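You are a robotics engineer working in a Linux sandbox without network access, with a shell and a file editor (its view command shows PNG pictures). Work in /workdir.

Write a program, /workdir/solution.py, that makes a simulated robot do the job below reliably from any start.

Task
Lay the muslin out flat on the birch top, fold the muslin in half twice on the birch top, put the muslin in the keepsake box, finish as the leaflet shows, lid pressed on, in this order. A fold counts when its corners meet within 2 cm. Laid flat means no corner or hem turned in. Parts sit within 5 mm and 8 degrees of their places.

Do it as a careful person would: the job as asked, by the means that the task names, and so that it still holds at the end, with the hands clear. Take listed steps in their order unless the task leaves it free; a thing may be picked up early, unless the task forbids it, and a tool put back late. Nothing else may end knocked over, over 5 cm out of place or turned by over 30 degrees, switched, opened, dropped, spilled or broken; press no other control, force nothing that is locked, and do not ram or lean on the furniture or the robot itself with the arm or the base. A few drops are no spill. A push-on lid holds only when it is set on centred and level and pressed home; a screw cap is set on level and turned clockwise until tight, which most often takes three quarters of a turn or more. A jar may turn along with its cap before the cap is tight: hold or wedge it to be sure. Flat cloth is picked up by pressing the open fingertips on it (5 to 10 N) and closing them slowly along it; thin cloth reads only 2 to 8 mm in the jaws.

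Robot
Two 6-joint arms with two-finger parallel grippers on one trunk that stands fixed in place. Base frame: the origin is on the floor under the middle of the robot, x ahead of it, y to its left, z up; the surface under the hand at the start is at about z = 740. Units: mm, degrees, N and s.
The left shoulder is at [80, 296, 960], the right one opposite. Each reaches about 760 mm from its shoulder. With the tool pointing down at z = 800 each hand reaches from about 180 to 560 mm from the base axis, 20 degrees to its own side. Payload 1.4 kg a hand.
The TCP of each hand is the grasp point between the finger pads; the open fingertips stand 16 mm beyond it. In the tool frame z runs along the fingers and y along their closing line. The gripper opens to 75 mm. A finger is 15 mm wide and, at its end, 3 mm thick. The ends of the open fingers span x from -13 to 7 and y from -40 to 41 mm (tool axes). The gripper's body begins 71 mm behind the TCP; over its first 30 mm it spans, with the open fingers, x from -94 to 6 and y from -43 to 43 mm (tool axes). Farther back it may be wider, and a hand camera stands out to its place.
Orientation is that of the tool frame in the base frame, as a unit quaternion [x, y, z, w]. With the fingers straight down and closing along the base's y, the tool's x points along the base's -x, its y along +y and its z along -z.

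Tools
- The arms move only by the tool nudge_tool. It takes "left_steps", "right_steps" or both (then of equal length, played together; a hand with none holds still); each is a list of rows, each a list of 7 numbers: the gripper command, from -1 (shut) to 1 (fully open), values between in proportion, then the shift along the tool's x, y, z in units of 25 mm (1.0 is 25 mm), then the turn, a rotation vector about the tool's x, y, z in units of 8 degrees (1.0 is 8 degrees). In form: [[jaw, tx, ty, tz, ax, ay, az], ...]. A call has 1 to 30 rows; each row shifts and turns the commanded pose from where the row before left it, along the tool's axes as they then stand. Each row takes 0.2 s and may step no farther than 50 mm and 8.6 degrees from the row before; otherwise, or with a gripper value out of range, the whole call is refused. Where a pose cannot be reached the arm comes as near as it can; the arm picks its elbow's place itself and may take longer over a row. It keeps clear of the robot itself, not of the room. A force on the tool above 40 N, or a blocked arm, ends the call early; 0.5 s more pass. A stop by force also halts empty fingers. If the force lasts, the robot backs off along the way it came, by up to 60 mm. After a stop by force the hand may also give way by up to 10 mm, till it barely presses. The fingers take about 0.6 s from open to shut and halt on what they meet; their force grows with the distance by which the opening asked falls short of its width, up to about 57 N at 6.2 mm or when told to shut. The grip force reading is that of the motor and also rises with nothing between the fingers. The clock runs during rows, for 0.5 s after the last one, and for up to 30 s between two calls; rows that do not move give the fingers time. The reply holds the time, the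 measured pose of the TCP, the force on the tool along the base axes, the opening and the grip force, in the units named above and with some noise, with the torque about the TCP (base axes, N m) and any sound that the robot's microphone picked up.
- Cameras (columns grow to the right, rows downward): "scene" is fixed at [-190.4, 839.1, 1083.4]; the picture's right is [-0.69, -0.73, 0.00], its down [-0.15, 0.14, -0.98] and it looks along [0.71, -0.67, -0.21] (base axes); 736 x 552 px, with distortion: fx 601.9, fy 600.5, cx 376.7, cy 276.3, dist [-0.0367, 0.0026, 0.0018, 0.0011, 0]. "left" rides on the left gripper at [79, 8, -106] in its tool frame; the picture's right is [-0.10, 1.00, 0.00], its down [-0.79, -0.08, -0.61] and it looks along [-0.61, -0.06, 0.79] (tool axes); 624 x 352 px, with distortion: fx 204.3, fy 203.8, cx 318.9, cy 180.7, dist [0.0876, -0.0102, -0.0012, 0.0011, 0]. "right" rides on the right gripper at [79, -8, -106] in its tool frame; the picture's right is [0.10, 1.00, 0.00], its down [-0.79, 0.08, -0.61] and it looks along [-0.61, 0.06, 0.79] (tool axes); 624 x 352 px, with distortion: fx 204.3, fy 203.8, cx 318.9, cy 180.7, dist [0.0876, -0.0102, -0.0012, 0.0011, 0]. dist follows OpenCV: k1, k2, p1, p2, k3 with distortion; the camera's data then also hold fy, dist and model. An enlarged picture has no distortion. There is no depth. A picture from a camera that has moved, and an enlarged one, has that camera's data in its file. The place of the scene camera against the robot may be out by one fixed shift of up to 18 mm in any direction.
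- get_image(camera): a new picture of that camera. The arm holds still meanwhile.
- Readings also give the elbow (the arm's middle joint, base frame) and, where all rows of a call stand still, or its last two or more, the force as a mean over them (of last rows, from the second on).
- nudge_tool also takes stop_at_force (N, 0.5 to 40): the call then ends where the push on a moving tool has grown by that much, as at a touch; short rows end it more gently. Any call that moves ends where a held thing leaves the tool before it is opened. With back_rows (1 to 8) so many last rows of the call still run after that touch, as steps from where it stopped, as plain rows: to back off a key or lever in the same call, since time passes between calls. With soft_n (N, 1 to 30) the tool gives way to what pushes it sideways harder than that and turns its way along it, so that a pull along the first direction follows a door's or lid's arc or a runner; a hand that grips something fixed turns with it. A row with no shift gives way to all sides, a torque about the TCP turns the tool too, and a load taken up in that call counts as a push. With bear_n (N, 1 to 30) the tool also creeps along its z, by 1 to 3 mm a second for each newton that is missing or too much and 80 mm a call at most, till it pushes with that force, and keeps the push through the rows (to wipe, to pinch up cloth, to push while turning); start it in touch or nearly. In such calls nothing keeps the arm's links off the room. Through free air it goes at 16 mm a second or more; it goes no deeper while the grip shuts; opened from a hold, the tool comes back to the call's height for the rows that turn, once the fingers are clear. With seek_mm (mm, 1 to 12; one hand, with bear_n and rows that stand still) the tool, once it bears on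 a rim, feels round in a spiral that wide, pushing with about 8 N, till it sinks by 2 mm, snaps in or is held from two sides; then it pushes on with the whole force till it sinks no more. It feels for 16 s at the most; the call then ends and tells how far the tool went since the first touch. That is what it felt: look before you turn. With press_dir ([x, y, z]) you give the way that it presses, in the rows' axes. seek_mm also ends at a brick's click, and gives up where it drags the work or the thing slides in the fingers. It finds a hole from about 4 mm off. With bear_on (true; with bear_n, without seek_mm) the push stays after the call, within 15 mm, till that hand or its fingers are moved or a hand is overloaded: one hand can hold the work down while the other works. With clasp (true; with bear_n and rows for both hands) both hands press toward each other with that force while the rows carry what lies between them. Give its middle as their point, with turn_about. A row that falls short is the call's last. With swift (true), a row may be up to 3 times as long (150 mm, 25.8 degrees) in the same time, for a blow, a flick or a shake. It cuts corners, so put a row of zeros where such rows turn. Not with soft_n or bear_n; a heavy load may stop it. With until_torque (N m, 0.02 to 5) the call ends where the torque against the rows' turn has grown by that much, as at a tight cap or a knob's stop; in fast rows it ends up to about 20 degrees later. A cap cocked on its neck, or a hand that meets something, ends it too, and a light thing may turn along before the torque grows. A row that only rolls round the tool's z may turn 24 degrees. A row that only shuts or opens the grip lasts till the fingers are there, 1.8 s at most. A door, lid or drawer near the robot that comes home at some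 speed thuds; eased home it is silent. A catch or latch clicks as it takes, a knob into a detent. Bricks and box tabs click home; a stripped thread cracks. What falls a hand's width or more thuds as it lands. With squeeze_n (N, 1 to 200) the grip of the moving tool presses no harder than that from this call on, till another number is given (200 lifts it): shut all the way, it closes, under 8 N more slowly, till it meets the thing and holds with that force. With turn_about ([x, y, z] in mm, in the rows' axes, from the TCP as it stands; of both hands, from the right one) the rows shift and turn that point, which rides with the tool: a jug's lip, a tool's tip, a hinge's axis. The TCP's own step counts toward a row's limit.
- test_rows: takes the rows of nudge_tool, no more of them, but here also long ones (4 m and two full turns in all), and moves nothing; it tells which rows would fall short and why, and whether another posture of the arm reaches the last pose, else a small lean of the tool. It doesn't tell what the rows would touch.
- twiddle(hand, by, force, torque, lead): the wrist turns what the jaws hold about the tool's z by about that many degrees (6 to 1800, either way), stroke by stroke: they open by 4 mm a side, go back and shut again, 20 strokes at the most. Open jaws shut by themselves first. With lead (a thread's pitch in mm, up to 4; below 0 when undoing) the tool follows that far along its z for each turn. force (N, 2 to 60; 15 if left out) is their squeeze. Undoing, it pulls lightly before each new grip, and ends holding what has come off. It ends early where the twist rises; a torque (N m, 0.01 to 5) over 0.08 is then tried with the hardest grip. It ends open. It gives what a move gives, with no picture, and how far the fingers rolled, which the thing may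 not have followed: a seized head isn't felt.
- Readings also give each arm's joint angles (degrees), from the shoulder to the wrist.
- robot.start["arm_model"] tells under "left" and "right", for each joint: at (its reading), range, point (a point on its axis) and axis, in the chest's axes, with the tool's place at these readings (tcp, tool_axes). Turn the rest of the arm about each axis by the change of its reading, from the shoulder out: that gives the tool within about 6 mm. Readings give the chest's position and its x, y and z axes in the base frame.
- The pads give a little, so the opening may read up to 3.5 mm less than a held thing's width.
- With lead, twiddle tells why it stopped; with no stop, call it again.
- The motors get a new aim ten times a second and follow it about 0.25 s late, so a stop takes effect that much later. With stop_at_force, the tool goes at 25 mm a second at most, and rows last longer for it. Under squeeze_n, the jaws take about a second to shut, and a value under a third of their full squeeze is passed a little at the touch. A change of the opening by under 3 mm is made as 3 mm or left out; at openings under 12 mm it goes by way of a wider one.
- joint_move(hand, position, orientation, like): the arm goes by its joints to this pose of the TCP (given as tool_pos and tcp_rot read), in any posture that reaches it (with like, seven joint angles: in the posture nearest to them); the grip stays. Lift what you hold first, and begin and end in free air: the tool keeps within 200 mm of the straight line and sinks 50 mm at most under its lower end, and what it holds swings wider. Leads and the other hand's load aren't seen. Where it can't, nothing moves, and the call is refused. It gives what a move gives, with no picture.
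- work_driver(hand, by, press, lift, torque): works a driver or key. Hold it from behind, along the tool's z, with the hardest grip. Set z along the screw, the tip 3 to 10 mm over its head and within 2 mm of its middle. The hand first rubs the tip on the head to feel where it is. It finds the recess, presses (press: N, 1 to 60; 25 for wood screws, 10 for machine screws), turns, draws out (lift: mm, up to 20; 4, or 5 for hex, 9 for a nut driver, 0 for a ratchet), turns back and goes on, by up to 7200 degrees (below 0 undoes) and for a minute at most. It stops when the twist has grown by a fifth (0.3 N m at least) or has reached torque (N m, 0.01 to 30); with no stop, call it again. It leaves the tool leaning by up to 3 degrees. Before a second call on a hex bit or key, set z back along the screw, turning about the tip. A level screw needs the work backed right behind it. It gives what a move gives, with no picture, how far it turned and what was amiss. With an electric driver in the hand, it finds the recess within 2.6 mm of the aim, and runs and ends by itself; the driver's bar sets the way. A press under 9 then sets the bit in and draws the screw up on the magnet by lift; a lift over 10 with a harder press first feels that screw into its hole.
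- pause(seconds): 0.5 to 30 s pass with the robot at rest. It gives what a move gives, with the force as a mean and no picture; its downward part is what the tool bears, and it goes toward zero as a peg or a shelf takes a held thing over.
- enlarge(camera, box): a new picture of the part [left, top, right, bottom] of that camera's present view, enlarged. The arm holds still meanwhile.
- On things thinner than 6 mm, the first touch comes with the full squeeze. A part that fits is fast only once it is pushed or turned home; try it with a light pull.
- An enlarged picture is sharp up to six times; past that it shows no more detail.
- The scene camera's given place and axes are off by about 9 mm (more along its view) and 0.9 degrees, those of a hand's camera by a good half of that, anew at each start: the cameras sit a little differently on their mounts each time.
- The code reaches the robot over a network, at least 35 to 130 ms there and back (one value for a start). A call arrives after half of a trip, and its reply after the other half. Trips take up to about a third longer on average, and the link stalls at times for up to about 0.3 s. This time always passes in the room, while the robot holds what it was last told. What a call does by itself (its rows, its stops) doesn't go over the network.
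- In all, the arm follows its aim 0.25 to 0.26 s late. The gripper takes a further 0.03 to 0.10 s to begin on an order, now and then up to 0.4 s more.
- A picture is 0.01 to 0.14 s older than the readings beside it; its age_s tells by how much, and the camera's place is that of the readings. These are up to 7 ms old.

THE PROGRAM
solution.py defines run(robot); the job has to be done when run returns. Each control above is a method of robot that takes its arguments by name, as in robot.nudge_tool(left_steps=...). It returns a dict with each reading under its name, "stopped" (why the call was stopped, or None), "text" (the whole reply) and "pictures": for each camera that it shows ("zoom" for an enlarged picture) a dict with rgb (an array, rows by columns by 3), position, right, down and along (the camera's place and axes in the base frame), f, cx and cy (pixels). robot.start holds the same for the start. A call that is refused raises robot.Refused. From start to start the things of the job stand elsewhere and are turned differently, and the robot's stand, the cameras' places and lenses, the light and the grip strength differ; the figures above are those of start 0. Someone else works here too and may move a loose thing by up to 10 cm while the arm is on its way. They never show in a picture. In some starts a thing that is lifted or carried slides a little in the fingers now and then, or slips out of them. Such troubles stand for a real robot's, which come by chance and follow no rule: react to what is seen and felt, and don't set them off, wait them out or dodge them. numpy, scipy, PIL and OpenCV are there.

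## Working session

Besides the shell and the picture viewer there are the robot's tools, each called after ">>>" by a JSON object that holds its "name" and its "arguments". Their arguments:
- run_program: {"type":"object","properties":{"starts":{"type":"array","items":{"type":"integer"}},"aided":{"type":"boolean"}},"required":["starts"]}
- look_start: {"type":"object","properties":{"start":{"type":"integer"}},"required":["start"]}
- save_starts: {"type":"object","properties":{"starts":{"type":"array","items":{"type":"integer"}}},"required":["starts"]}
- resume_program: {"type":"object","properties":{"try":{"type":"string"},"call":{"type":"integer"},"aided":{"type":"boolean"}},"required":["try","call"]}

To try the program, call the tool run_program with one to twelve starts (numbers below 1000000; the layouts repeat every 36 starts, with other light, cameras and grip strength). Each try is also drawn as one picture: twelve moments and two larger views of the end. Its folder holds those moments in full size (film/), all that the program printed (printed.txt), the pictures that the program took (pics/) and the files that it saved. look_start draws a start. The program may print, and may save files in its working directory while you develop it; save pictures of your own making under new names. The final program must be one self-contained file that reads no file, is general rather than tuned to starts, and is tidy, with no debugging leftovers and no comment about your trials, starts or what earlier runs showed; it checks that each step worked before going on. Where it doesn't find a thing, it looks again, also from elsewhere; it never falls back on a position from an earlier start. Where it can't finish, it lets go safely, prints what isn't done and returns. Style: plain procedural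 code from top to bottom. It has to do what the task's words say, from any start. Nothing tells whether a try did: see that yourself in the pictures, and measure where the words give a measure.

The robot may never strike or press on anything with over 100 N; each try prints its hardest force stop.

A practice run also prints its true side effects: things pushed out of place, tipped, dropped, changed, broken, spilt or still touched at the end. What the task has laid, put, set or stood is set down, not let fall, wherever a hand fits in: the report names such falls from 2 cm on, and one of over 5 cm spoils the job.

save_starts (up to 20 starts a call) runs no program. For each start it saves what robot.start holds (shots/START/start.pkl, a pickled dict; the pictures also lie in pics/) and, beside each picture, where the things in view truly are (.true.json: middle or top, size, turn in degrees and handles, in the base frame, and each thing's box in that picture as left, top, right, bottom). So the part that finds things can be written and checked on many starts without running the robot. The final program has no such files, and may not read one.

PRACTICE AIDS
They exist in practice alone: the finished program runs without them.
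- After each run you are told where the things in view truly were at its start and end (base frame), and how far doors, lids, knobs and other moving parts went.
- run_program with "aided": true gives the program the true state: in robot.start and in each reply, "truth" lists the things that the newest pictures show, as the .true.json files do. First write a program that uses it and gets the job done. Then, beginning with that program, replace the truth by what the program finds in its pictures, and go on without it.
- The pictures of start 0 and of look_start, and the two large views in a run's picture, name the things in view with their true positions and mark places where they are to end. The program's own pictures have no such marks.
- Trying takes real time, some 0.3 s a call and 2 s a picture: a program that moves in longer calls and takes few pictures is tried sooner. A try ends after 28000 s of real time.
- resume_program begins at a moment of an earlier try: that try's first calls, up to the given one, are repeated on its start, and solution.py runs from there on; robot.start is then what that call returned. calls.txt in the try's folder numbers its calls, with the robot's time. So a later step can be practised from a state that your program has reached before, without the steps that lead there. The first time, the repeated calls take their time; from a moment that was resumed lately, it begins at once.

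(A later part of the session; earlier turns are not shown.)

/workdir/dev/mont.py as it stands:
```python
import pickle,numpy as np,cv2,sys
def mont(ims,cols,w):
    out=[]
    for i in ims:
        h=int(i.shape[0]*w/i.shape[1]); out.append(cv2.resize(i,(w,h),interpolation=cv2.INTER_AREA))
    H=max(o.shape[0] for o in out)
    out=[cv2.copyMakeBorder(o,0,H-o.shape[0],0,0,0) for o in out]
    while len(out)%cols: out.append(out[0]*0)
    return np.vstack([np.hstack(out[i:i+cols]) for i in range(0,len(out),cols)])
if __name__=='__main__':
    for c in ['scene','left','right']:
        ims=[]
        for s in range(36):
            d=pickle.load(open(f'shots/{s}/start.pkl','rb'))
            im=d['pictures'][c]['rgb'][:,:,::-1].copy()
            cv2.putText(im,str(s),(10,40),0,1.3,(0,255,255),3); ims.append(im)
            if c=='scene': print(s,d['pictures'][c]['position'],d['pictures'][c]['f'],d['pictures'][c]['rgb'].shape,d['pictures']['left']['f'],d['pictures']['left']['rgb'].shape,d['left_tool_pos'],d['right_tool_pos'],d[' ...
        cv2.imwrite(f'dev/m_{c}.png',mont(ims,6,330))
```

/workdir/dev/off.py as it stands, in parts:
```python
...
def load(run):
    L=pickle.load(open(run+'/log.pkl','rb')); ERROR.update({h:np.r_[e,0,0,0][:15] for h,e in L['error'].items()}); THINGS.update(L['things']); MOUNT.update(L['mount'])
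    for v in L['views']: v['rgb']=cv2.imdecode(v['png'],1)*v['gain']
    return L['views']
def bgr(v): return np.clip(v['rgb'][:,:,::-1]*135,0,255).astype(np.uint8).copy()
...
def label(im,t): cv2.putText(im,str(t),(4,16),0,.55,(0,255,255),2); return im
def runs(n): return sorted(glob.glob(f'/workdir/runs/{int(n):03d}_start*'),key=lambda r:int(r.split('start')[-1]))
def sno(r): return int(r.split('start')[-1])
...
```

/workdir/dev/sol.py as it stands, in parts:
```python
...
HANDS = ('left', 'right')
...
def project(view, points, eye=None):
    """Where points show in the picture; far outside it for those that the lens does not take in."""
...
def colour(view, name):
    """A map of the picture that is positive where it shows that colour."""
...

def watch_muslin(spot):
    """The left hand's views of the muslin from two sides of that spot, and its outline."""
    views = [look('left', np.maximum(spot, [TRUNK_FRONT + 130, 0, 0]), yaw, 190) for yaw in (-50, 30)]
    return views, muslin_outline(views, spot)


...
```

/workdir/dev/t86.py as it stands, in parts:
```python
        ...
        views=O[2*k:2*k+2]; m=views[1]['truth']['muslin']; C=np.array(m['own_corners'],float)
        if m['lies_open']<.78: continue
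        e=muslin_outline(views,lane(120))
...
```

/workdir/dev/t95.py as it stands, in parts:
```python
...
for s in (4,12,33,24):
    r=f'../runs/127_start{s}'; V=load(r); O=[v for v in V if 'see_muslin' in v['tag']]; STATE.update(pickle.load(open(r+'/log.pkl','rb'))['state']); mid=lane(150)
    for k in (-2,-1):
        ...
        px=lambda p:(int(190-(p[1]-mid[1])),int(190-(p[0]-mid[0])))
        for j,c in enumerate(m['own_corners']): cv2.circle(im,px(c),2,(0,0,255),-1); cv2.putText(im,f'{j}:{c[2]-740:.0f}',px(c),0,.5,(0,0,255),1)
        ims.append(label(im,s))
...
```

```bash
cd /workdir/dev && cat > t97.py <<'E'
import re,glob,numpy as np,sys
rows=[]
for run in sys.argv[1].split(','):
  for r in sorted(glob.glob(f'../runs/{run}_start*')):
    L=open(r+'/out.txt').read().split('\n'); S=None; U=[]
    for l in L:
        if 'UNCURL' in l: t=l.split('UNCURL')[1].split(); U.append((t[0][0],t[1],float(t[3])))
        if '  pinch ' in l: U=[]; S=None
        if 'STATE' in l:
            N={m[0]:(k,tuple(int(x) for x in m[1:])) for k,m in enumerate(re.findall(r'(\d):(-?\d+),(-?\d+),(-?\d+)\((-?\d+)\)',l))}
            for h,i,w in U:
                if S and i in S and i in N: rows.append(('near' if S[i][0]<2 else 'far',w>.5,S[i][1],N[i][1],r[8:11]+'.'+r.split('start')[1],h,i))
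            S=N; U=[]
for r in sorted(rows,key=lambda r:(r[0],r[1],r[2][2])): print(r[0],'held' if r[1] else 'miss',r[2],'->',r[3],*r[4:])
E
python3 t97.py 126,127
```

```text
far miss (3, 4, 1, 8) -> (4, 7, 1, 11) 126.1 l 2
far miss (18, 20, 1, 17) -> (14, 17, 1, 16) 126.10 l 3
far miss (5, 3, 1, 11) -> (1, 2, 1, 8) 126.3 r 2
far miss (5, 0, 1, 9) -> (-1, -2, 1, 5) 126.3 r 2
far miss (10, 13, 1, 10) -> (9, 10, 1, 11) 126.6 r 1
far miss (6, 1, 1, 8) -> (6, -1, 1, 7) 126.8 r 1
far miss (7, 0, 1, 7) -> (6, -1, 2, 6) 126.8 r 1
far miss (3, 15, 9, 12) -> (8, 13, 8, 14) 126.3 l 3
far miss (5, 12, 10, 9) -> (0, 0, 8, 2) 127.24 l 3
far miss (7, 8, 10, 9) -> (8, 6, 9, 10) 127.30 r 1
far miss (5, 4, 10, 14) -> (-1, 0, 10, 9) 127.34 r 2
far miss (6, 10, 12, 9) -> (5, 12, 13, 13) 126.6 l 3
far held (29, 30, 1, 16) -> (33, 31, 1, 24) 126.1 r 3
far held (4, 1, 1, 8) -> (13, 17, 1, 14) 126.10 l 3
far held (1, 5, 1, 11) -> (9, 5, 1, 13) 126.21 r 1
far held (15, 14, 1, 18) -> (24, 16, 1, 29) 126.3 l 3
far held (12, 1, 1, 8) -> (8, 14, 1, 11) 126.6 r 1
far held (8, 8, 1, 9) -> (9, 11, 1, 9) 127.6 r 1
far held (0, 15, 9, 11) -> (5, 14, 5, 17) 126.3 l 3
far held (15, 16, 9, 25) -> (15, 12, 9, 22) 126.3 l 3
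far held (3, 10, 9, 10) -> (3, 7, 14, 9) 127.12 l 3
far held (6, 16, 10, 17) -> (7, 13, 8, 18) 126.3 l 3
far held (13, 15, 10, 22) -> (15, 13, 1, 24) 126.3 l 3
far held (46, 10, 12, 20) -> (34, 12, 1, 14) 126.33 l 3
far held (5, 12, 13, 9) -> (1, 4, 15, 5) 126.6 l 3
far held (20, 27, 15, 15) -> (15, 25, 14, 16) 127.6 r 2
far held (8, 15, 16, 14) -> (1, 7, 12, 7) 126.21 l 3
far held (17, 4, 16, 14) -> (7, 0, 9, 9) 127.12 r 0
far held (1, 11, 22, 7) -> (-1, 8, 14, 6) 126.21 l 3
far held (2, 13, 24, 13) -> (0, 3, 14, 5) 126.15 l 3
near miss (2, 11, 1, 9) -> (4, 12, 1, 12) 126.21 l 3
near miss (1, 8, 1, 9) -> (-1, 4, 1, 5) 126.5 l 0
near miss (3, 4, 1, 8) -> (2, 2, 1, 6) 126.6 l 0
near miss (3, 10, 1, 6) -> (0, 5, 4, 5) 127.33 r 3
near miss (2, 22, 1, 8) -> (0, 21, 1, 8) 127.6 r 2
near miss (3, 22, 1, 9) -> (-4, 18, 3, 5) 127.6 r 2
near miss (1, 7, 1, 8) -> (-1, 7, 1, 6) 127.7 l 2
near miss (1, 5, 1, 7) -> (-2, 3, 2, 3) 127.7 r 1
near miss (0, 0, 1, 6) -> (3, 6, 3, 9) 127.9 l 3
near miss (3, 2, 2, 7) -> (2, 4, 1, 6) 126.3 l 0
near miss (6, 7, 2, 11) -> (5, 4, 1, 7) 126.6 l 0
near miss (0, 11, 2, 10) -> (-2, 10, 2, 7) 127.3 r 2
near miss (1, 7, 2, 7) -> (1, 6, 1, 5) 127.4 r 3
near miss (0, 13, 3, 6) -> (0, 4, 3, 4) 126.6 l 3
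near miss (4, 12, 3, 8) -> (2, 6, 1, 8) 127.30 r 1
near miss (2, 6, 5, 6) -> (2, 4, 3, 6) 127.4 l 0
near miss (8, 14, 7, 10) -> (10, 9, 8, 11) 127.6 r 1
near miss (-1, 15, 10, 10) -> (-3, 6, 4, 4) 126.0 r 0
near miss (0, 7, 10, 8) -> (0, 2, 1, 3) 127.4 l 1
near miss (3, 4, 10, 9) -> (1, 3, 5, 4) 127.6 r 2
near miss (7, 10, 10, 9) -> (1, 10, 11, 7) 127.6 r 1
near miss (8, 7, 11, 12) -> (4, 5, 13, 7) 126.1 r 0
near miss (17, 8, 12, 10) -> (10, 5, 12, 8) 127.33 l 1
near miss (11, 4, 13, 12) -> (4, 2, 8, 4) 127.24 l 0
near miss (9, 5, 13, 9) -> (9, 7, 9, 8) 127.34 r 1
near miss (5, 0, 14, 6) -> (9, 2, 13, 8) 126.8 l 3
near miss (12, 6, 14, 7) -> (8, 4, 14, 8) 127.17 r 1
near miss (9, 3, 14, 9) -> (2, 6, 5, 6) 127.34 l 0
near miss (4, 2, 18, 6) -> (1, 1, 1, 2) 127.17 l 0
near held (45, 30, 1, 18) -> (9, 9, 12, 13) 126.3 r 1
near held (9, 11, 1, 12) -> (12, 9, 1, 14) 126.33 r 1
near held (16, 6, 1, 16) -> (19, 13, 1, 17) 126.33 r 1
near held (10, 2, 2, 11) -> (23, 7, 2, 15) 127.12 r 0
near held (48, 31, 2, 22) -> (35, 19, 20, 18) 127.12 r 1
near held (2, 12, 2, 8) -> (8, 9, 1, 13) 127.30 r 1
near held (7, 21, 2, 12) -> (19, 31, 1, 21) 127.6 r 2
near held (47, 29, 3, 9) -> (45, 17, 6, 9) 126.1 l 1
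near held (13, 3, 3, 11) -> (12, 11, 1, 11) 127.33 r 3
near held (-2, 13, 4, 6) -> (12, 13, 1, 15) 126.6 l 3
near held (7, 16, 4, 11) -> (11, 13, 1, 12) 127.6 l 3
near held (1, 9, 5, 6) -> (7, 3, 10, 8) 126.15 l 3
near held (2, 11, 6, 9) -> (8, 11, 1, 12) 127.6 l 3
near held (6, 11, 8, 11) -> (9, 13, 1, 11) 126.6 l 3
near held (-2, 18, 8, 6) -> (10, 12, 1, 12) 126.6 l 3
near held (0, 11, 8, 7) -> (14, 13, 1, 16) 127.6 l 3
near held (1, 10, 8, 6) -> (17, 14, 1, 19) 127.6 l 3
near held (13, 4, 10, 7) -> (9, 2, 11, 8) 126.10 r 1
near held (17, 10, 11, 11) -> (9, 6, 16, 8) 126.10 l 3
near held (2, 5, 12, 9) -> (1, 4, 10, 6) 126.5 r 1
near held (7, 8, 12, 10) -> (3, 2, 6, 4) 127.11 r 2
near held (7, 2, 12, 9) -> (7, 7, 9, 10) 127.3 r 2
near held (13, 7, 13, 13) -> (6, 6, 12, 7) 126.1 l 2
near held (14, 16, 13, 13) -> (7, 3, 15, 7) 126.10 r 1
near held (8, 4, 13, 7) -> (8, 1, 12, 9) 126.15 r 1
near held (8, 1, 13, 7) -> (3, -1, 8, 4) 126.3 r 1
near held (7, 3, 13, 8) -> (3, 0, 12, 5) 126.35 r 1
near held (6, 0, 13, 6) -> (8, 4, 11, 9) 127.11 r 2
near held (8, -2, 14, 7) -> (9, -2, 11, 8) 126.15 r 1
near held (9, 7, 14, 10) -> (4, 5, 9, 5) 126.15 l 3
near held (9, 2, 14, 7) -> (6, 1, 9, 7) 126.3 r 1
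near held (7, 4, 14, 6) -> (1, 5, 3, 7) 126.8 l 3
near held (13, 3, 14, 10) -> (7, 2, 12, 8) 127.24 r 1
near held (9, 2, 15, 9) -> (8, 1, 9, 8) 126.21 r 1
near held (5, 20, 15, 9) -> (-2, 9, 22, 4) 126.33 r 3
near held (-1, 15, 15, 12) -> (5, 13, 11, 14) 127.12 l 3
near held (10, 2, 16, 9) -> (5, 0, 10, 4) 126.0 l 3
near held (7, 2, 16, 8) -> (6, 3, 9, 5) 126.3 l 0
near held (2, 4, 16, 7) -> (6, 6, 14, 8) 127.33 r 2
near held (-3, 8, 16, 7) -> (-1, 1, 1, 3) 127.34 r 2
near held (1, 11, 17, 7) -> (4, 4, 13, 5) 126.3 r 1
near held (10, 0, 18, 9) -> (5, 1, 12, 5) 127.6 l 0
near held (37, 33, 19, 23) -> (4, 5, 17, 5) 126.1 r 3
near held (9, 4, 21, 10) -> (8, 3, 11, 7) 127.33 r 2
near held (0, 11, 24, 6) -> (1, 7, 22, 5) 126.33 r 3
near held (5, 11, 26, 9) -> (-2, 5, 12, 4) 126.10 l 3
near held (-1, 11, 27, 15) -> (4, 12, 2, 17) 127.34 r 2
near held (35, -1, 33, 18) -> (8, 1, 1, 8) 126.3 l 0
```

```bash
cd /workdir/dev && cat > t98.py <<'E'
from off import *
ims=[]
for run,s,h in ((127,12,0),(127,33,0),(127,4,1),(126,6,1)):
    r=f'../runs/{run}_start{s}'; V=load(r); O=[v for v in V if 'see_muslin' in v['tag']]
    k=[i for i,v in enumerate(O) if .45<v['truth']['muslin']['lies_open']<.56][-2]
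    W=[v for v in V if 'watch_muslin' in v['tag'] and v['t']>O[k]['t']][:2]
    for v in [O[k-2+h],O[k+h]]+W:
        im=bgr(v); C=np.array(v['truth']['muslin']['own_corners'],float); e=np.vstack([C,v['truth']['muslin']['centre']]); 
        m=colour(v,'green')>0; ys,xs=np.nonzero(cv2.erode(np.uint8(m),np.ones((5,5),np.uint8))); lo=np.maximum([xs.min()-8,ys.min()-8],0); hi=np.array([xs.max()+8,ys.max()+8])
        c=im[lo[1]:hi[1],lo[0]:hi[0]]; f=min(370/c.shape[1],280/c.shape[0]); c=cv2.resize(c,None,fx=f,fy=f,interpolation=cv2.INTER_CUBIC); c=np.clip((c.astype(float)-50)*1.6,0,255).astype(np.uint8)
        for j,p in enumerate((project(v,C)-lo)*f): cv2.circle(c,tuple(int(x) for x in p),2,(0,0,255),1); cv2.putText(c,f'{j}',(int(p[0])+6,int(p[1])),0,.5,(0,0,255),1)
        pad=np.zeros((282,372,3),np.uint8); pad[:c.shape[0],:c.shape[1]]=c; ims.append(label(pad,s))
cv2.imwrite('a.png',np.vstack([np.hstack(ims[r:r+4]) for r in range(0,len(ims),4)]))
E
python3 t98.py; grep -B3 "fold hangs" ../runs/126_start6/out.txt | cut -c1-200
```

```text
[679 t900] MARK flat
[690 t920]    held [2.2, 2.2] [1.4, 1.4]
[690 t920]   pinch True [(2.2, 12.0), (2.2, 10.1)] (array([439., 204., 757.]), -93, 8) (array([420., -38., 757.]), 83, 8)
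[692 t923] fold hangs muslin (507,235,23) (495,-30,27) (520,-54,38) (523,219,26) 0.1 897.0 {}Traceback (most recent call last):
  File "/workdir/dev/t98.py", line 13, in <module>
    cv2.imwrite('a.png',np.vstack([np.hstack(ims[r:r+4]) for r in range(0,len(ims),4)]))
                        ~~~~~~~~~^^^^^^^^^^^^^^^^^^^^^^^^^^^^^^^^^^^^^^^^^^^^^^^^^^^^^^
    return _nx.concatenate(arrs, 0, dtype=dtype, casting=casting)
           ~~~~~~~~~~~~~~~^^^^^^^^^^^^^^^^^^^^^^^^^^^^^^^^^^^^^^^
ValueError: all the input array dimensions except for the concatenation axis must match exactly, but along dimension 1, the array at index 0 has size 1488 and the array at index 3 has size 744
```

View /workdir/dev/a.png

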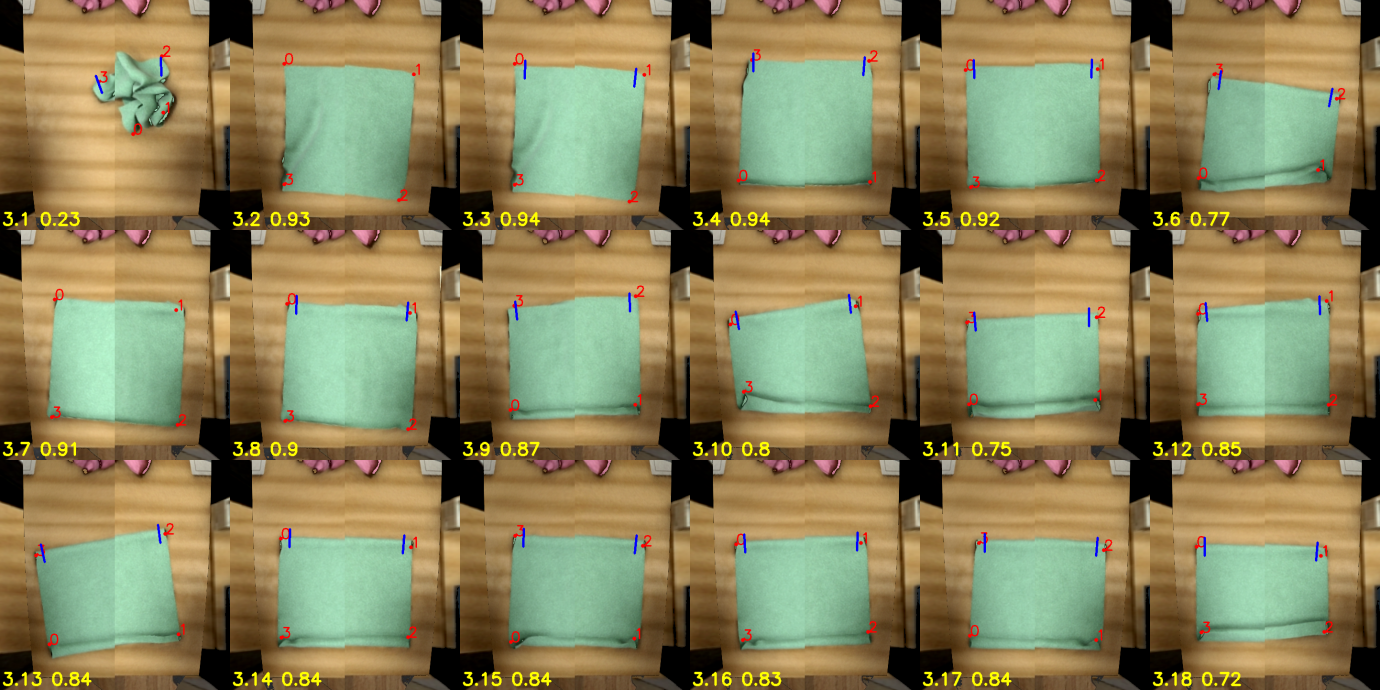

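```bash
cd /workdir/dev && sed -i 's/,(126,6,1)):/):/' t98.py && python3 t98.py
```

```text
(no output)
```

View /workdir/dev/a.png

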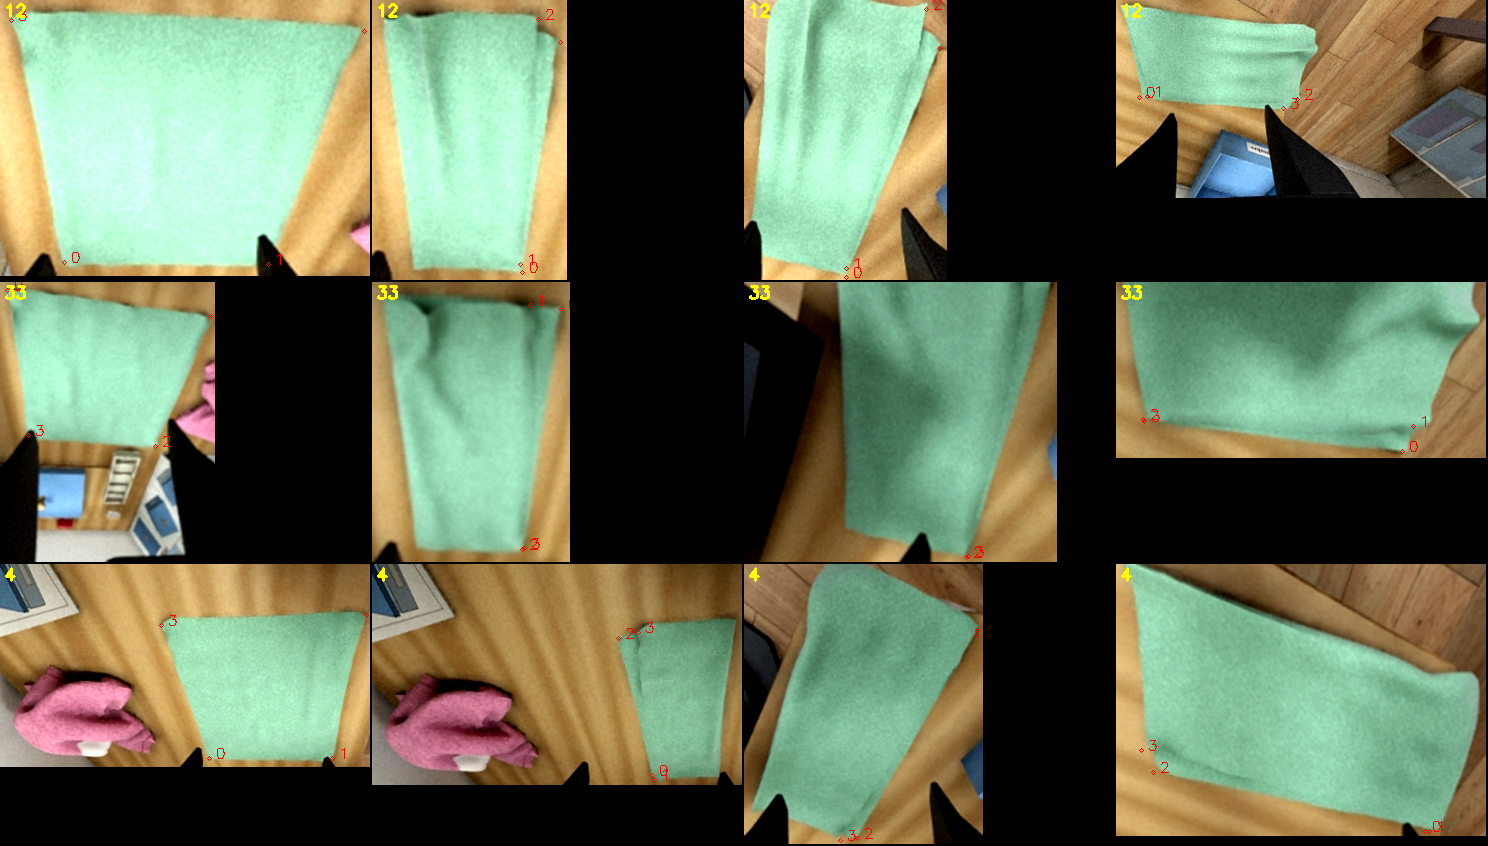

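```bash
cd /workdir/dev && cat t81.py; python3 t81.py 127 17 24 30 11; for s in 17 24 30 11 7; do grep -E "ERR|took muslin|laid muslin|in muslin|watch muslin|   took" ../runs/127_start$s/out.txt | tail -8 | cut -c1-140; echo; done
```

```text
from off import *
ims=[]
for s in sys.argv[2:]:
    V=load(f'../runs/{sys.argv[1]}_start{s}')
    W=[v for v in V if 'stow_muslin' in v['tag'] and v.get('zoom')]
    print(s,[(v['call'],v['tag'][-3:]) for v in W][:3],len(W))
    for v in W[-7:]:
        im=bgr(v)
        for i,c in enumerate(v['truth']['muslin']['own_corners']):
            u=project(v,np.array(c,float)); cv2.circle(im,tuple(int(x) for x in u),4,[(0,0,255),(255,0,0),(0,255,255),(255,0,255)][i],1)
        ims.append(label(im,f"{s} {v['call']}"))
    ims+= [np.zeros_like(ims[0])]*(7-len(W[-7:]))
ims=[cv2.resize(i,(400,225)) for i in ims]
n=len(ims)//7
cv2.imwrite('a.png',np.vstack([np.hstack([ims[c*7+r] for c in range(n)]) for r in range(7)]))
17 [(445, ['take_overhang', 'closeup', 'zoom_at']), (452, ['take_overhang', 'closeup', 'zoom_at']), (457, ['take_overhang', 'closeup', 'zoom_at'])] 6
24 [(416, ['take_overhang', 'closeup', 'zoom_at']), (423, ['take_overhang', 'closeup', 'zoom_at']), (428, ['take_overhang', 'closeup', 'zoom_at'])] 6
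30 [(630, ['take_overhang', 'closeup', 'zoom_at']), (637, ['take_overhang', 'closeup', 'zoom_at']), (642, ['take_overhang', 'closeup', 'zoom_at'])] 6
11 [(409, ['take_overhang', 'closeup', 'zoom_at']), (416, ['take_overhang', 'closeup', 'zoom_at']), (421, ['take_overhang', 'closeup', 'zoom_at'])] 6
[398 t521] watch muslin (268,387,10) (272,386,1) (275,392,3) (274,392,8) 0.26 756.0 {}
[425 t560] watch muslin (200,535,1) (214,524,-21) (209,538,-9) (207,540,-2) 0.27 756.0 {}
[441 t580] watch muslin (199,539,-7) (219,524,-27) (209,541,-18) (207,544,-12) 0.27 756.0 {}
[460 t595]    took 3.0 [-2.5 -4.3 13.6] (55, np.float64(25.637428283691392), 10, -50)
[460 t595] took muslin (200,529,36) (226,505,10) (209,533,33) (207,534,35) 0.25 776.0 {}
[464 t604] laid muslin (420,601,77) (445,603,42) (426,609,76) (424,608,79) 0.21 819.0 {}
[473 t613] in muslin (395,634,16) (426,622,5) (398,647,8) (398,641,14) 0.25 766.0 {}
[473 t613] ERR stowed [[-9, -2, 5], [22, -14, -6], [-6, 11, -3], [-6, 5, 3]]

[367 t463] watch muslin (333,305,13) (335,304,1) (332,308,1) (331,309,2) 0.27 756.0 {}
[394 t502] watch muslin (271,450,-21) (285,433,-32) (278,444,-32) (277,443,-32) 0.26 755.0 {}
[412 t524] watch muslin (279,453,-8) (293,434,-27) (283,451,-21) (282,450,-21) 0.26 756.0 {}
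[431 t538]    took 2.9 [ 1.7 -1.6  8.9] (85, np.float64(18.086967468261733), 0, -50)
[431 t538] took muslin (280,444,33) (288,425,14) (283,443,29) (281,447,32) 0.25 773.0 {}
[435 t548] laid muslin (469,496,71) (482,497,48) (469,500,69) (467,499,72) 0.22 812.0 {}
[444 t556] in muslin (444,522,19) (458,523,4) (439,532,8) (439,524,7) 0.26 764.0 {}
[444 t556] ERR stowed [[-1, -3, 10], [13, -2, -6], [-6, 7, -2], [-6, -1, -2]]

[532 t745] watch muslin (379,302,1) (374,305,2) (380,315,18) (376,305,18) 0.26 758.0 {}
[532 t745] ERR twice [[0, -5, -9], [-4, -1, -8], [5, 7, 8], [-2, -1, 8]]
[581 t816] watch muslin (278,389,4) (281,385,3) (268,379,11) (277,387,12) 0.27 756.0 {}
[608 t858] watch muslin (216,538,-16) (217,534,-13) (201,534,1) (210,542,0) 0.27 756.0 {}
[626 t881] watch muslin (217,537,-30) (219,530,-31) (199,538,-14) (207,546,-17) 0.27 756.0 {}
[645 t897]    took 2.9 [ 0.1 -1.1  9.7] (55, np.float64(25.98967742919922), 10, -50)
[645 t897] took muslin (213,539,31) (223,525,19) (200,532,34) (208,538,36) 0.25 776.0 {}
[649 t906] laid muslin (426,605,77) (438,603,61) (419,593,77) (424,601,81) 0.22 821.0 {}

[329 t441] ERR twice [[-3, -5, 3], [1, 2, -2], [-2, -1, -2], [3, 4, 2]]
[379 t514] watch muslin (307,386,4) (303,382,1) (307,384,1) (300,379,3) 0.26 763.0 {}
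[405 t554] watch muslin (269,542,-11) (267,535,-17) (272,536,-17) (259,538,-7) 0.26 761.0 {}
[424 t570]    took 2.8 [-1.4 -3.8 11.4] (55, np.float64(17.517307281494126), 10, -50)
[424 t570] took muslin (267,531,30) (262,528,28) (267,528,26) (258,529,31) 0.25 771.0 {}
[428 t580] laid muslin (479,604,71) (475,600,68) (479,603,66) (473,597,71) 0.21 811.0 {}
[437 t590] in muslin (470,635,7) (468,634,5) (474,646,5) (465,624,6) 0.23 771.0 {}
[437 t590] ERR stowed [[1, 0, 1], [-1, -1, -1], [5, 11, -1], [-4, -11, 0]]

[310 t388] ERR twice [[0, 5, -1], [-2, 5, -1], [2, 4, 2], [-1, -14, -1]]
[360 t458] watch muslin (319,284,1) (320,284,1) (316,288,3) (325,300,1) 0.27 758.0 {}
[387 t498] watch muslin (274,443,-20) (276,442,-22) (271,448,-17) (282,458,-21) 0.27 757.0 {}
[406 t513]    took 2.7 [ 0.  -1.5 10. ] (85, np.float64(15.743053436279297), 0, -50)
[406 t513] took muslin (271,437,28) (272,431,23) (267,442,35) (279,449,39) 0.26 779.0 {}
[410 t522] laid muslin (467,486,61) (470,485,55) (463,483,69) (468,493,78) 0.2 818.0 {}
[419 t532] in muslin (447,501,5) (453,503,4) (443,500,7) (443,517,7) 0.23 782.0 {}
[419 t532] ERR stowed [[1, -4, -1], [7, -2, -2], [-3, -5, 1], [-4, 12, 1]]
```

View /workdir/dev/a.png

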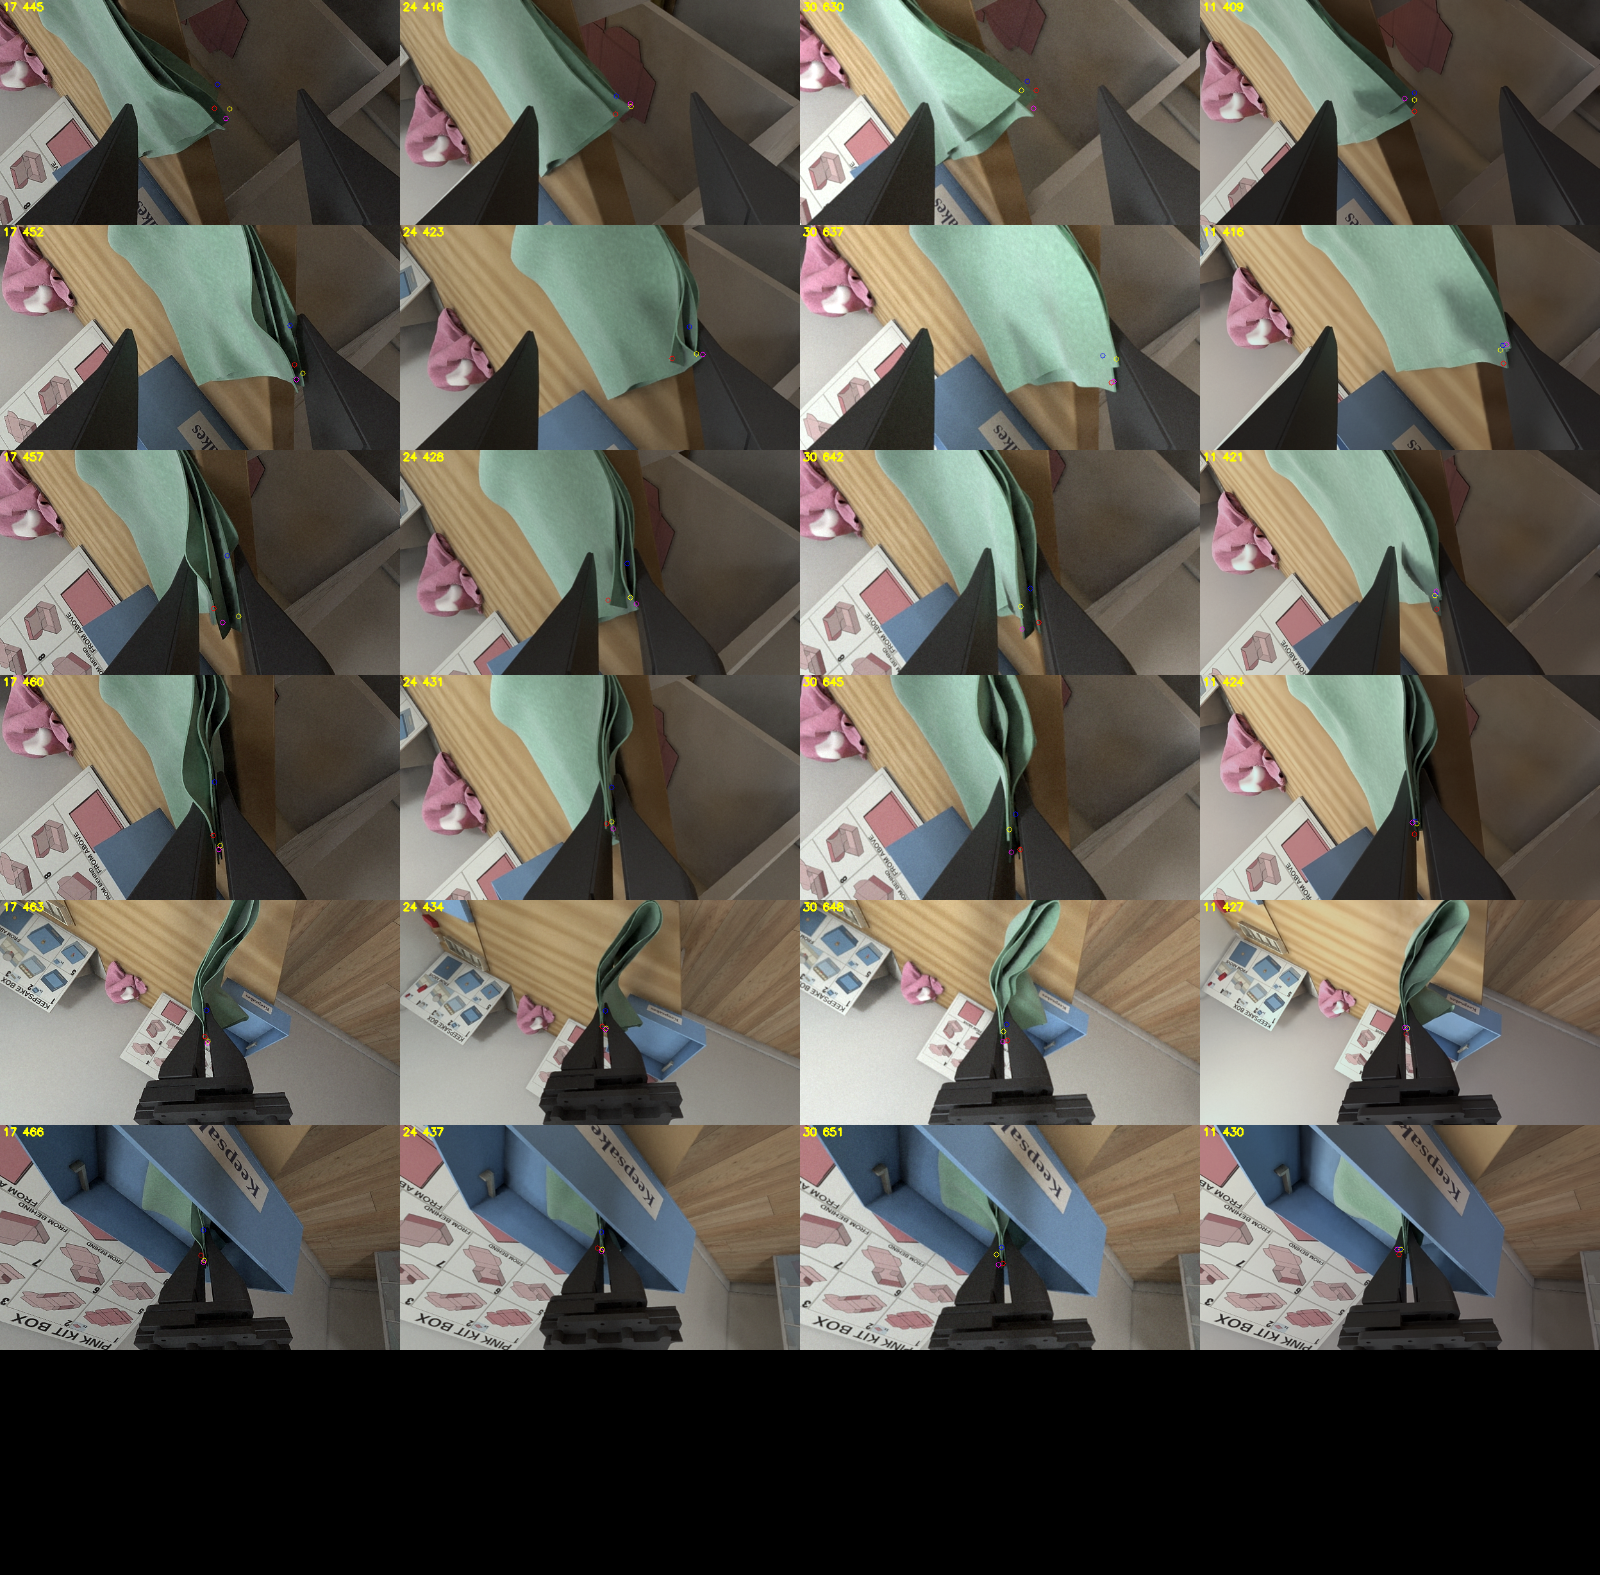

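```bash
cd /workdir/dev && grep -l -i "iron" p3_v*.py e6*.py; grep -n -i -A22 "^def iron" p3_v11.py p3_v12.py e65.py 2>/dev/null | cut -c1-200 | head -80; grep -n -i "iron" p3_v1*.py e65.py | cut -c1-220 | head -20
```

```text
e65.py
e65.py:43:        rec.update(iron=float(RNG.choice([45, 65, 85])), lean=float(RNG.choice([30, 45])), height=44)
e65.py:44:        move_both(abreast(lane(215, 0, TABLE + 292), half, rec['iron']), rest=2)
e65.py:45:        picture('left'); rec['ironed'] = true_corners()
```

```bash
cd /workdir/dev && cat e65.py | head -70; grep -hE "STATE|shake_out|MOVE|IRON" ../runs/123_start0/out.txt | head -30 | cut -c1-200
```

```text
RNG = np.random.default_rng()
DBG['extra'] = []
def true_corners(): return np.array(DBG['truth']['muslin']['own_corners'], float)
def states(edge):
    C = true_corners(); pose, size = rectangle(edge); loc = (C - pose[0]) @ pose[1]; out = {}
    for i, c in enumerate(loc):
        end = 1 if c[0] > 0 else -1
        out[i] = end, HANDS[int(c[1] < 0)], np.round([size[0] / 2 - c[0] if end == 1 else c[0] - (size[0] / 2 - 271), size[1] / 2 - abs(c[1]), c[2]]).astype(int)
    return out
def test_move(edge):
    found, S = corners(edge), states(edge); ids = {(e, h): i for i, (e, h, _) in S.items()}
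    if len(ids) < 4: return None
    end = -1 if all(S[ids[-1, h]][2][2] >= 4 for h in HANDS) else 1
    across = unit(found[end, 'left'][0] - found[end, 'right'][0]); inward = end * np.cross(Z, across)
    par, width = {}, 44.
    for h in HANDS:
        point, _, gap = found[end, h]; loc = (edge - point) @ np.array([inward, -SIDE[h] * across]).T
        hem = np.median(np.r_[loc[(abs(loc[:, 1] - 22) < 6) & (loc[:, 0] < 70), 0], 0][:-1]) if np.any((abs(loc[:, 1] - 22) < 6) & (loc[:, 0] < 70)) else 0
        hover = bool(gap > 10 and RNG.random() < .6)
        par[h] = dict(gap=gap, hem=hem, hover=hover, s=10 if hover else 1.4, a=(hem + 28 if hover else max(hem, 0) * .6 + 23), side=float(RNG.choice([9, 14])) + max(gap - 8, 0) * .5)
    def pose_for(hand, yaw, pitch):
        if abs(wrap(yaw - bearing(inward) - 90, 180)) > 20: return None
        sign = np.sign(heading(yaw + 90) @ inward); p = par[hand]
        return pinch_pose(hand, found[end, hand][0] - p['side'] * SIDE[hand] * across + (p['a'] - width / 2) * sign * heading(yaw + 90), yaw, pitch, p['s'] * sign)
    poses = facing_poses(pose_for, bearing(across))
    if not poses: return None
    near = {hand: (position + 14 * Z, rotation) for hand, (position, rotation) in poses.items()}
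    move_both({hand: raised(hand, pose, 70) for hand, pose in poses.items()}, jaw=width, rest=2)
    for h in HANDS: picture(h); par[h]['view0'] = len(DBG['views']) - 1
    if not move_both(near, step=25): lift(HANDS, 110); return {}
    home_in(near, 2, 2); aims = {hand: aimed(hand) for hand in poses}
    press_down(poses)
    for h in HANDS: par[h].update(off=(where(h)[0] - poses[h][0]) @ np.array([inward, across, Z]).T, slope=np.degrees(np.arcsin(where(h)[1][2, 1]) - np.arcsin(poses[h][1][2, 1])))
    close_slowly(poses); move_both(aims, step=12); closeup('right', 45); C = true_corners()
    rec = dict(end=end, before=S, par=par, ids=ids, n=STATE['n'], area0=spread(edge)); DBG['extra'].append(rec)
    for h in HANDS:
        d = C[ids[end, h]] - ends_at(h); par[h].update(open=opening(h), dz=d[2], din=d @ inward)
        say('   TRIAL', end, h, ids[end, h], S[ids[end, h]][2], {k: round(float(v), 1) if isinstance(v, float) else v for k, v in par[h].items()})
    if not all(map(holding, HANDS)):
        grip(HANDS, 45); lift(HANDS, 110, step=30); return {}
    half = hang(8)
    if end == -1:
        rec.update(iron=float(RNG.choice([45, 65, 85])), lean=float(RNG.choice([30, 45])), height=44)
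        move_both(abreast(lane(215, 0, TABLE + 292), half, rec['iron']), rest=2)
        picture('left'); rec['ironed'] = true_corners()
    else:
        rec['lean'], rec['height'] = [(-25, 22), (0, 22), (0, 35)][RNG.integers(3)]
    held = [h for h in HANDS if holding(h)]
    if len(held) < 2:
        rec['lost'] = held
        if held: park(HANDS[held[0] == 'left'], jaw=75); drop_in_lane(held[0])
        return {}
    lay(half, rec['lean'], rec['height'])
    return rec
def main(robot):
    begin(robot); calibrate(); STATE['home'] = THINGS['box']; clear_lane()
    dice, before, stuck, near_cost, last = np.random.default_rng(0), 0, 0, 1.5, None
    while STATE['reply']['time_s'] < 560:
        views, edge = see_muslin()
        if last: last.update(after=states(edge), area=spread(edge)); say('   AFTER', last['after'])
        stuck, before = stuck + 1 if spread(edge) < before + .04 else 0, spread(edge)
        size = rectangle(edge)[1]
        last = test_move(edge) if spread(edge) > .8 and size.min() > 225 and size.max() < 300 else None
        if last is not None: continue
        depth = 4 + 22 * (stuck > 1 and stuck % 2 == 0 and spread(edge) < .7)
        poses = best_pair(views, edge, lambda: dice.random() * min(stuck, 3), {1: near_cost}, depth)[0]
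        if not poses or stuck % 5 == 4 and spread(edge) < .7: fetch_muslin(views, edge, dice.random, depth)
        elif shake_out(edge, poses): near_cost = 2.5
[140 t170]   shake_out -> True []
[153 t182]   !! nudge_tool ['stopped in row 6 (left hand): the held thing left the tool; the commanded pose is now the measured one'] ['shake_out', 'g', 'pinch', 'close_slowly', 'send'] ('left', array
[172 t209]   shake_out -> True []
```

```bash
cd /workdir/dev && cat > t99.py <<'E'
from off import *
for r in runs(123):
    L=pickle.load(open(r+'/log.pkl','rb'))
    for rec in L['extra'] or []:
        if rec.get('end')==-1 and 'after' in rec:
            B,A=rec['before'],rec['after']
            f=lambda S,e:' '.join('%-12s'%tuple([','.join(map(str,S[rec['ids'][e,h]][2]))]) for h in HANDS)
            print('%2d'%sno(r),'iron',rec['iron'],'lean',rec['lean'],'hov',[int(rec['par'][h]['hover']) for h in HANDS],'dz',[round(rec['par'][h]['dz']) for h in HANDS],'near',f(B,-1),'->',f(A,-1),'| far',f(B,1),'->',f(A,1),'%.2f %.2f'%(rec['area0'],rec['area']))
E
python3 t99.py
```

```text
 0 iron 65.0 lean 30.0 hov [0, 0] dz [16, 3] near 44,8,20      48,17,5      -> 42,6,21      59,19,2      | far 5,5,1        10,8,13      -> 3,2,1        43,14,1      0.90 0.88
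 0 iron 65.0 lean 30.0 hov [0, 0] dz [17, 2] near 43,4,17      45,13,8      -> 36,4,25      43,15,9      | far -1,-2,1      12,12,2      -> 3,1,1        5,8,5        0.89 0.90
 0 iron 85.0 lean 45.0 hov [0, 0] dz [31, 1] near 36,4,25      43,15,9      -> 21,7,28      43,14,7      | far 3,1,1        5,8,5        -> 2,-2,1       4,7,5        0.90 0.90
 0 iron 65.0 lean 45.0 hov [0, 0] dz [30, 9] near 21,7,28      43,14,7      -> 36,4,31      37,13,9      | far 2,-2,1       4,7,5        -> 5,-4,1       5,6,5        0.90 0.89
 1 iron 65.0 lean 45.0 hov [0, 0] dz [3, 22] near -4,1,4       15,16,20     -> -2,7,9       6,16,15      | far 1,8,9        4,2,10       -> -1,8,9       3,2,9        1.00 1.01
 1 iron 85.0 lean 30.0 hov [0, 0] dz [4, 16] near -2,7,9       6,16,15      -> -3,8,8       0,10,8       | far -1,8,9       3,2,9        -> 0,8,9        2,2,9        1.01 1.01
 1 iron 85.0 lean 45.0 hov [0, 0] dz [3, 14] near -3,8,8       0,10,8       -> -3,7,7       4,14,19      | far 0,8,9        2,2,9        -> 0,7,8        3,1,8        1.01 1.01
 1 iron 45.0 lean 45.0 hov [0, 0] dz [3, 17] near -3,7,7       4,14,19      -> -5,7,2       1,11,16      | far 0,7,8        3,1,8        -> 2,5,7        2,2,8        1.01 1.01
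 1 iron 85.0 lean 30.0 hov [0, 0] dz [0, -2] near 46,14,6      54,5,17      -> 45,14,3      50,3,8       | far -1,6,1       1,10,1       -> 2,3,1        -1,14,1      0.91 0.92
 2 iron 85.0 lean 30.0 hov [0, 0] dz [-2, -1] near 72,26,18     46,-3,10     -> 100,23,8     75,-3,4      | far 6,2,1        6,11,1       -> 20,5,1       25,16,9      0.88 0.79
 2 iron 85.0 lean 30.0 hov [0, 0] dz [-5, -4] near 61,12,15     60,11,14     -> 53,8,9       49,5,12      | far 33,6,1       12,17,1      -> 1,9,1        19,15,1      0.88 0.90
 2 iron 85.0 lean 45.0 hov [0, 0] dz [-1, 8] near 53,8,9       49,5,12      -> 50,10,9      46,10,22     | far 1,9,1        19,15,1      -> 0,2,1        17,16,1      0.90 0.90
 6 iron 85.0 lean 45.0 hov [0, 1] dz [2, 9] near -2,5,8       13,7,14      -> -4,1,10      -5,3,3       | far 6,6,2        5,-1,7       -> 10,1,3       5,1,7        0.98 0.99
 6 iron 85.0 lean 30.0 hov [0, 0] dz [-2, -3] near 62,4,6       69,15,10     -> 64,3,2       105,14,2     | far 1,7,2        8,4,1        -> -1,3,3       9,4,1        0.86 0.82
 6 iron 45.0 lean 45.0 hov [0, 0] dz [0, 21] near 46,4,8       45,15,23     -> 47,2,2       29,26,18     | far 5,10,13      3,2,4        -> 6,9,15       -1,5,3       0.91 0.91
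10 iron 45.0 lean 30.0 hov [0, 0] dz [1, 0] near 24,-1,9      99,25,5      -> 11,16,15     86,44,39     | far 3,11,12      9,-2,5       -> 7,9,18       1,6,2        0.86 0.82
10 iron 85.0 lean 45.0 hov [0, 0] dz [-3, 27] near 11,16,15     86,44,39     -> 36,12,1      10,21,1      | far 7,9,18       1,6,2        -> 7,9,18       3,2,3        0.82 0.88
11 iron 45.0 lean 30.0 hov [0, 1] dz [25, 8] near 26,-2,10     5,2,14       -> 8,12,22      -4,-1,4      | far 80,28,1      2,11,1       -> 2,-1,1       3,5,1        0.83 1.00
11 iron 45.0 lean 30.0 hov [0, 0] dz [23, 12] near 8,12,22      -4,-1,4      -> -6,8,8       -5,0,4       | far 2,-1,1       3,5,1        -> 3,0,1        3,5,1        1.00 1.01
11 iron 65.0 lean 45.0 hov [0, 0] dz [17, 12] near -6,8,8       -5,0,4       -> -8,6,1       -7,1,2       | far 3,0,1        3,5,1        -> 2,0,1        4,3,1        1.01 1.01
12 iron 45.0 lean 45.0 hov [0, 0] dz [-3, 15] near 60,26,16     45,12,18     -> 46,22,18     32,9,18      | far 5,4,12       10,11,13     -> 4,5,13       10,8,12      0.90 0.90
12 iron 85.0 lean 45.0 hov [0, 0] dz [19, 16] near 46,22,18     32,9,18      -> 36,30,20     39,4,20      | far 4,5,13       10,8,12      -> 4,3,12       8,10,13      0.90 0.91
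12 iron 45.0 lean 45.0 hov [0, 0] dz [18, 28] near 36,30,20     39,4,20      -> 31,33,17     45,4,19      | far 4,3,12       8,10,13      -> 8,3,12       10,8,13      0.91 0.89
12 iron 45.0 lean 45.0 hov [0, 0] dz [30, 11] near 31,33,17     45,4,19      -> 17,35,1      46,-3,7      | far 8,3,12       10,8,13      -> 6,3,12       14,6,13      0.89 0.86
14 iron 65.0 lean 45.0 hov [0, 0] dz [14, 11] near 5,9,13       4,0,12       -> -2,5,12      -9,9,8       | far 20,16,22     3,15,1       -> 17,16,22     16,6,1       0.96 0.96
14 iron 85.0 lean 45.0 hov [0, 0] dz [19, 1] near -2,5,12      -9,9,8       -> -5,7,3       11,8,1       | far 17,16,22     16,6,1       -> 18,17,22     12,7,1       0.96 0.94
14 iron 45.0 lean 30.0 hov [0, 0] dz [0, 6] near 8,12,9       -5,1,5       -> 14,16,14     -1,2,6       | far 2,3,11       4,7,1        -> 1,2,10       6,2,1        1.01 0.98
16 iron 85.0 lean 30.0 hov [0, 0] dz [0, 25] near 36,-1,8      38,25,24     -> 7,1,15       -1,14,5      | far 4,17,15      24,7,1       -> 5,15,15      23,9,1       0.91 1.00
16 iron 65.0 lean 30.0 hov [0, 0] dz [0, 3] near 66,25,26     50,12,5      -> 79,23,13     75,18,20     | far -1,1,1       3,10,16      -> 14,1,1       28,13,1      0.86 0.80
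16 iron 65.0 lean 30.0 hov [0, 0] dz [-1, -4] near 31,-1,9      55,10,5      -> 16,0,14      10,9,21      | far 13,20,10     17,23,14     -> 14,17,10     19,21,14     0.90 0.99
16 iron 85.0 lean 45.0 hov [0, 1] dz [20, 11] near 16,0,14      10,9,21      -> 15,0,4       -3,4,2       | far 14,17,10     19,21,14     -> 34,14,10     17,21,14     0.99 0.93
18 iron 45.0 lean 30.0 hov [0, 0] dz [2, -3] near 84,14,7      67,4,24      -> 86,13,2      68,1,9       | far 0,-1,6       6,16,9       -> 2,-1,5       6,22,9       0.85 0.84
20 iron 85.0 lean 30.0 hov [0, 0] dz [31, 29] near 21,17,34     47,7,19      -> 11,26,1      48,0,1       | far 3,5,8        2,5,1        -> 0,14,5       34,0,1       0.90 0.80
20 iron 45.0 lean 30.0 hov [0, 0] dz [15, 29] near 33,22,20     23,17,24     -> 36,29,21     62,8,29      | far 2,3,7        11,4,1       -> 2,8,6        30,0,1       0.88 0.80
21 iron 45.0 lean 45.0 hov [1, 0] dz [-1, 8] near 52,13,10     49,13,34     -> 66,25,8      48,-10,10    | far 3,0,2        5,11,1       -> 4,0,2        6,13,1       0.90 0.85
21 iron 85.0 lean 45.0 hov [0, 0] dz [-2, 1] near 66,25,8      48,-10,10    -> 52,19,2      44,-8,12     | far 4,0,2        6,13,1       -> 2,0,2        14,11,1      0.85 0.88
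```

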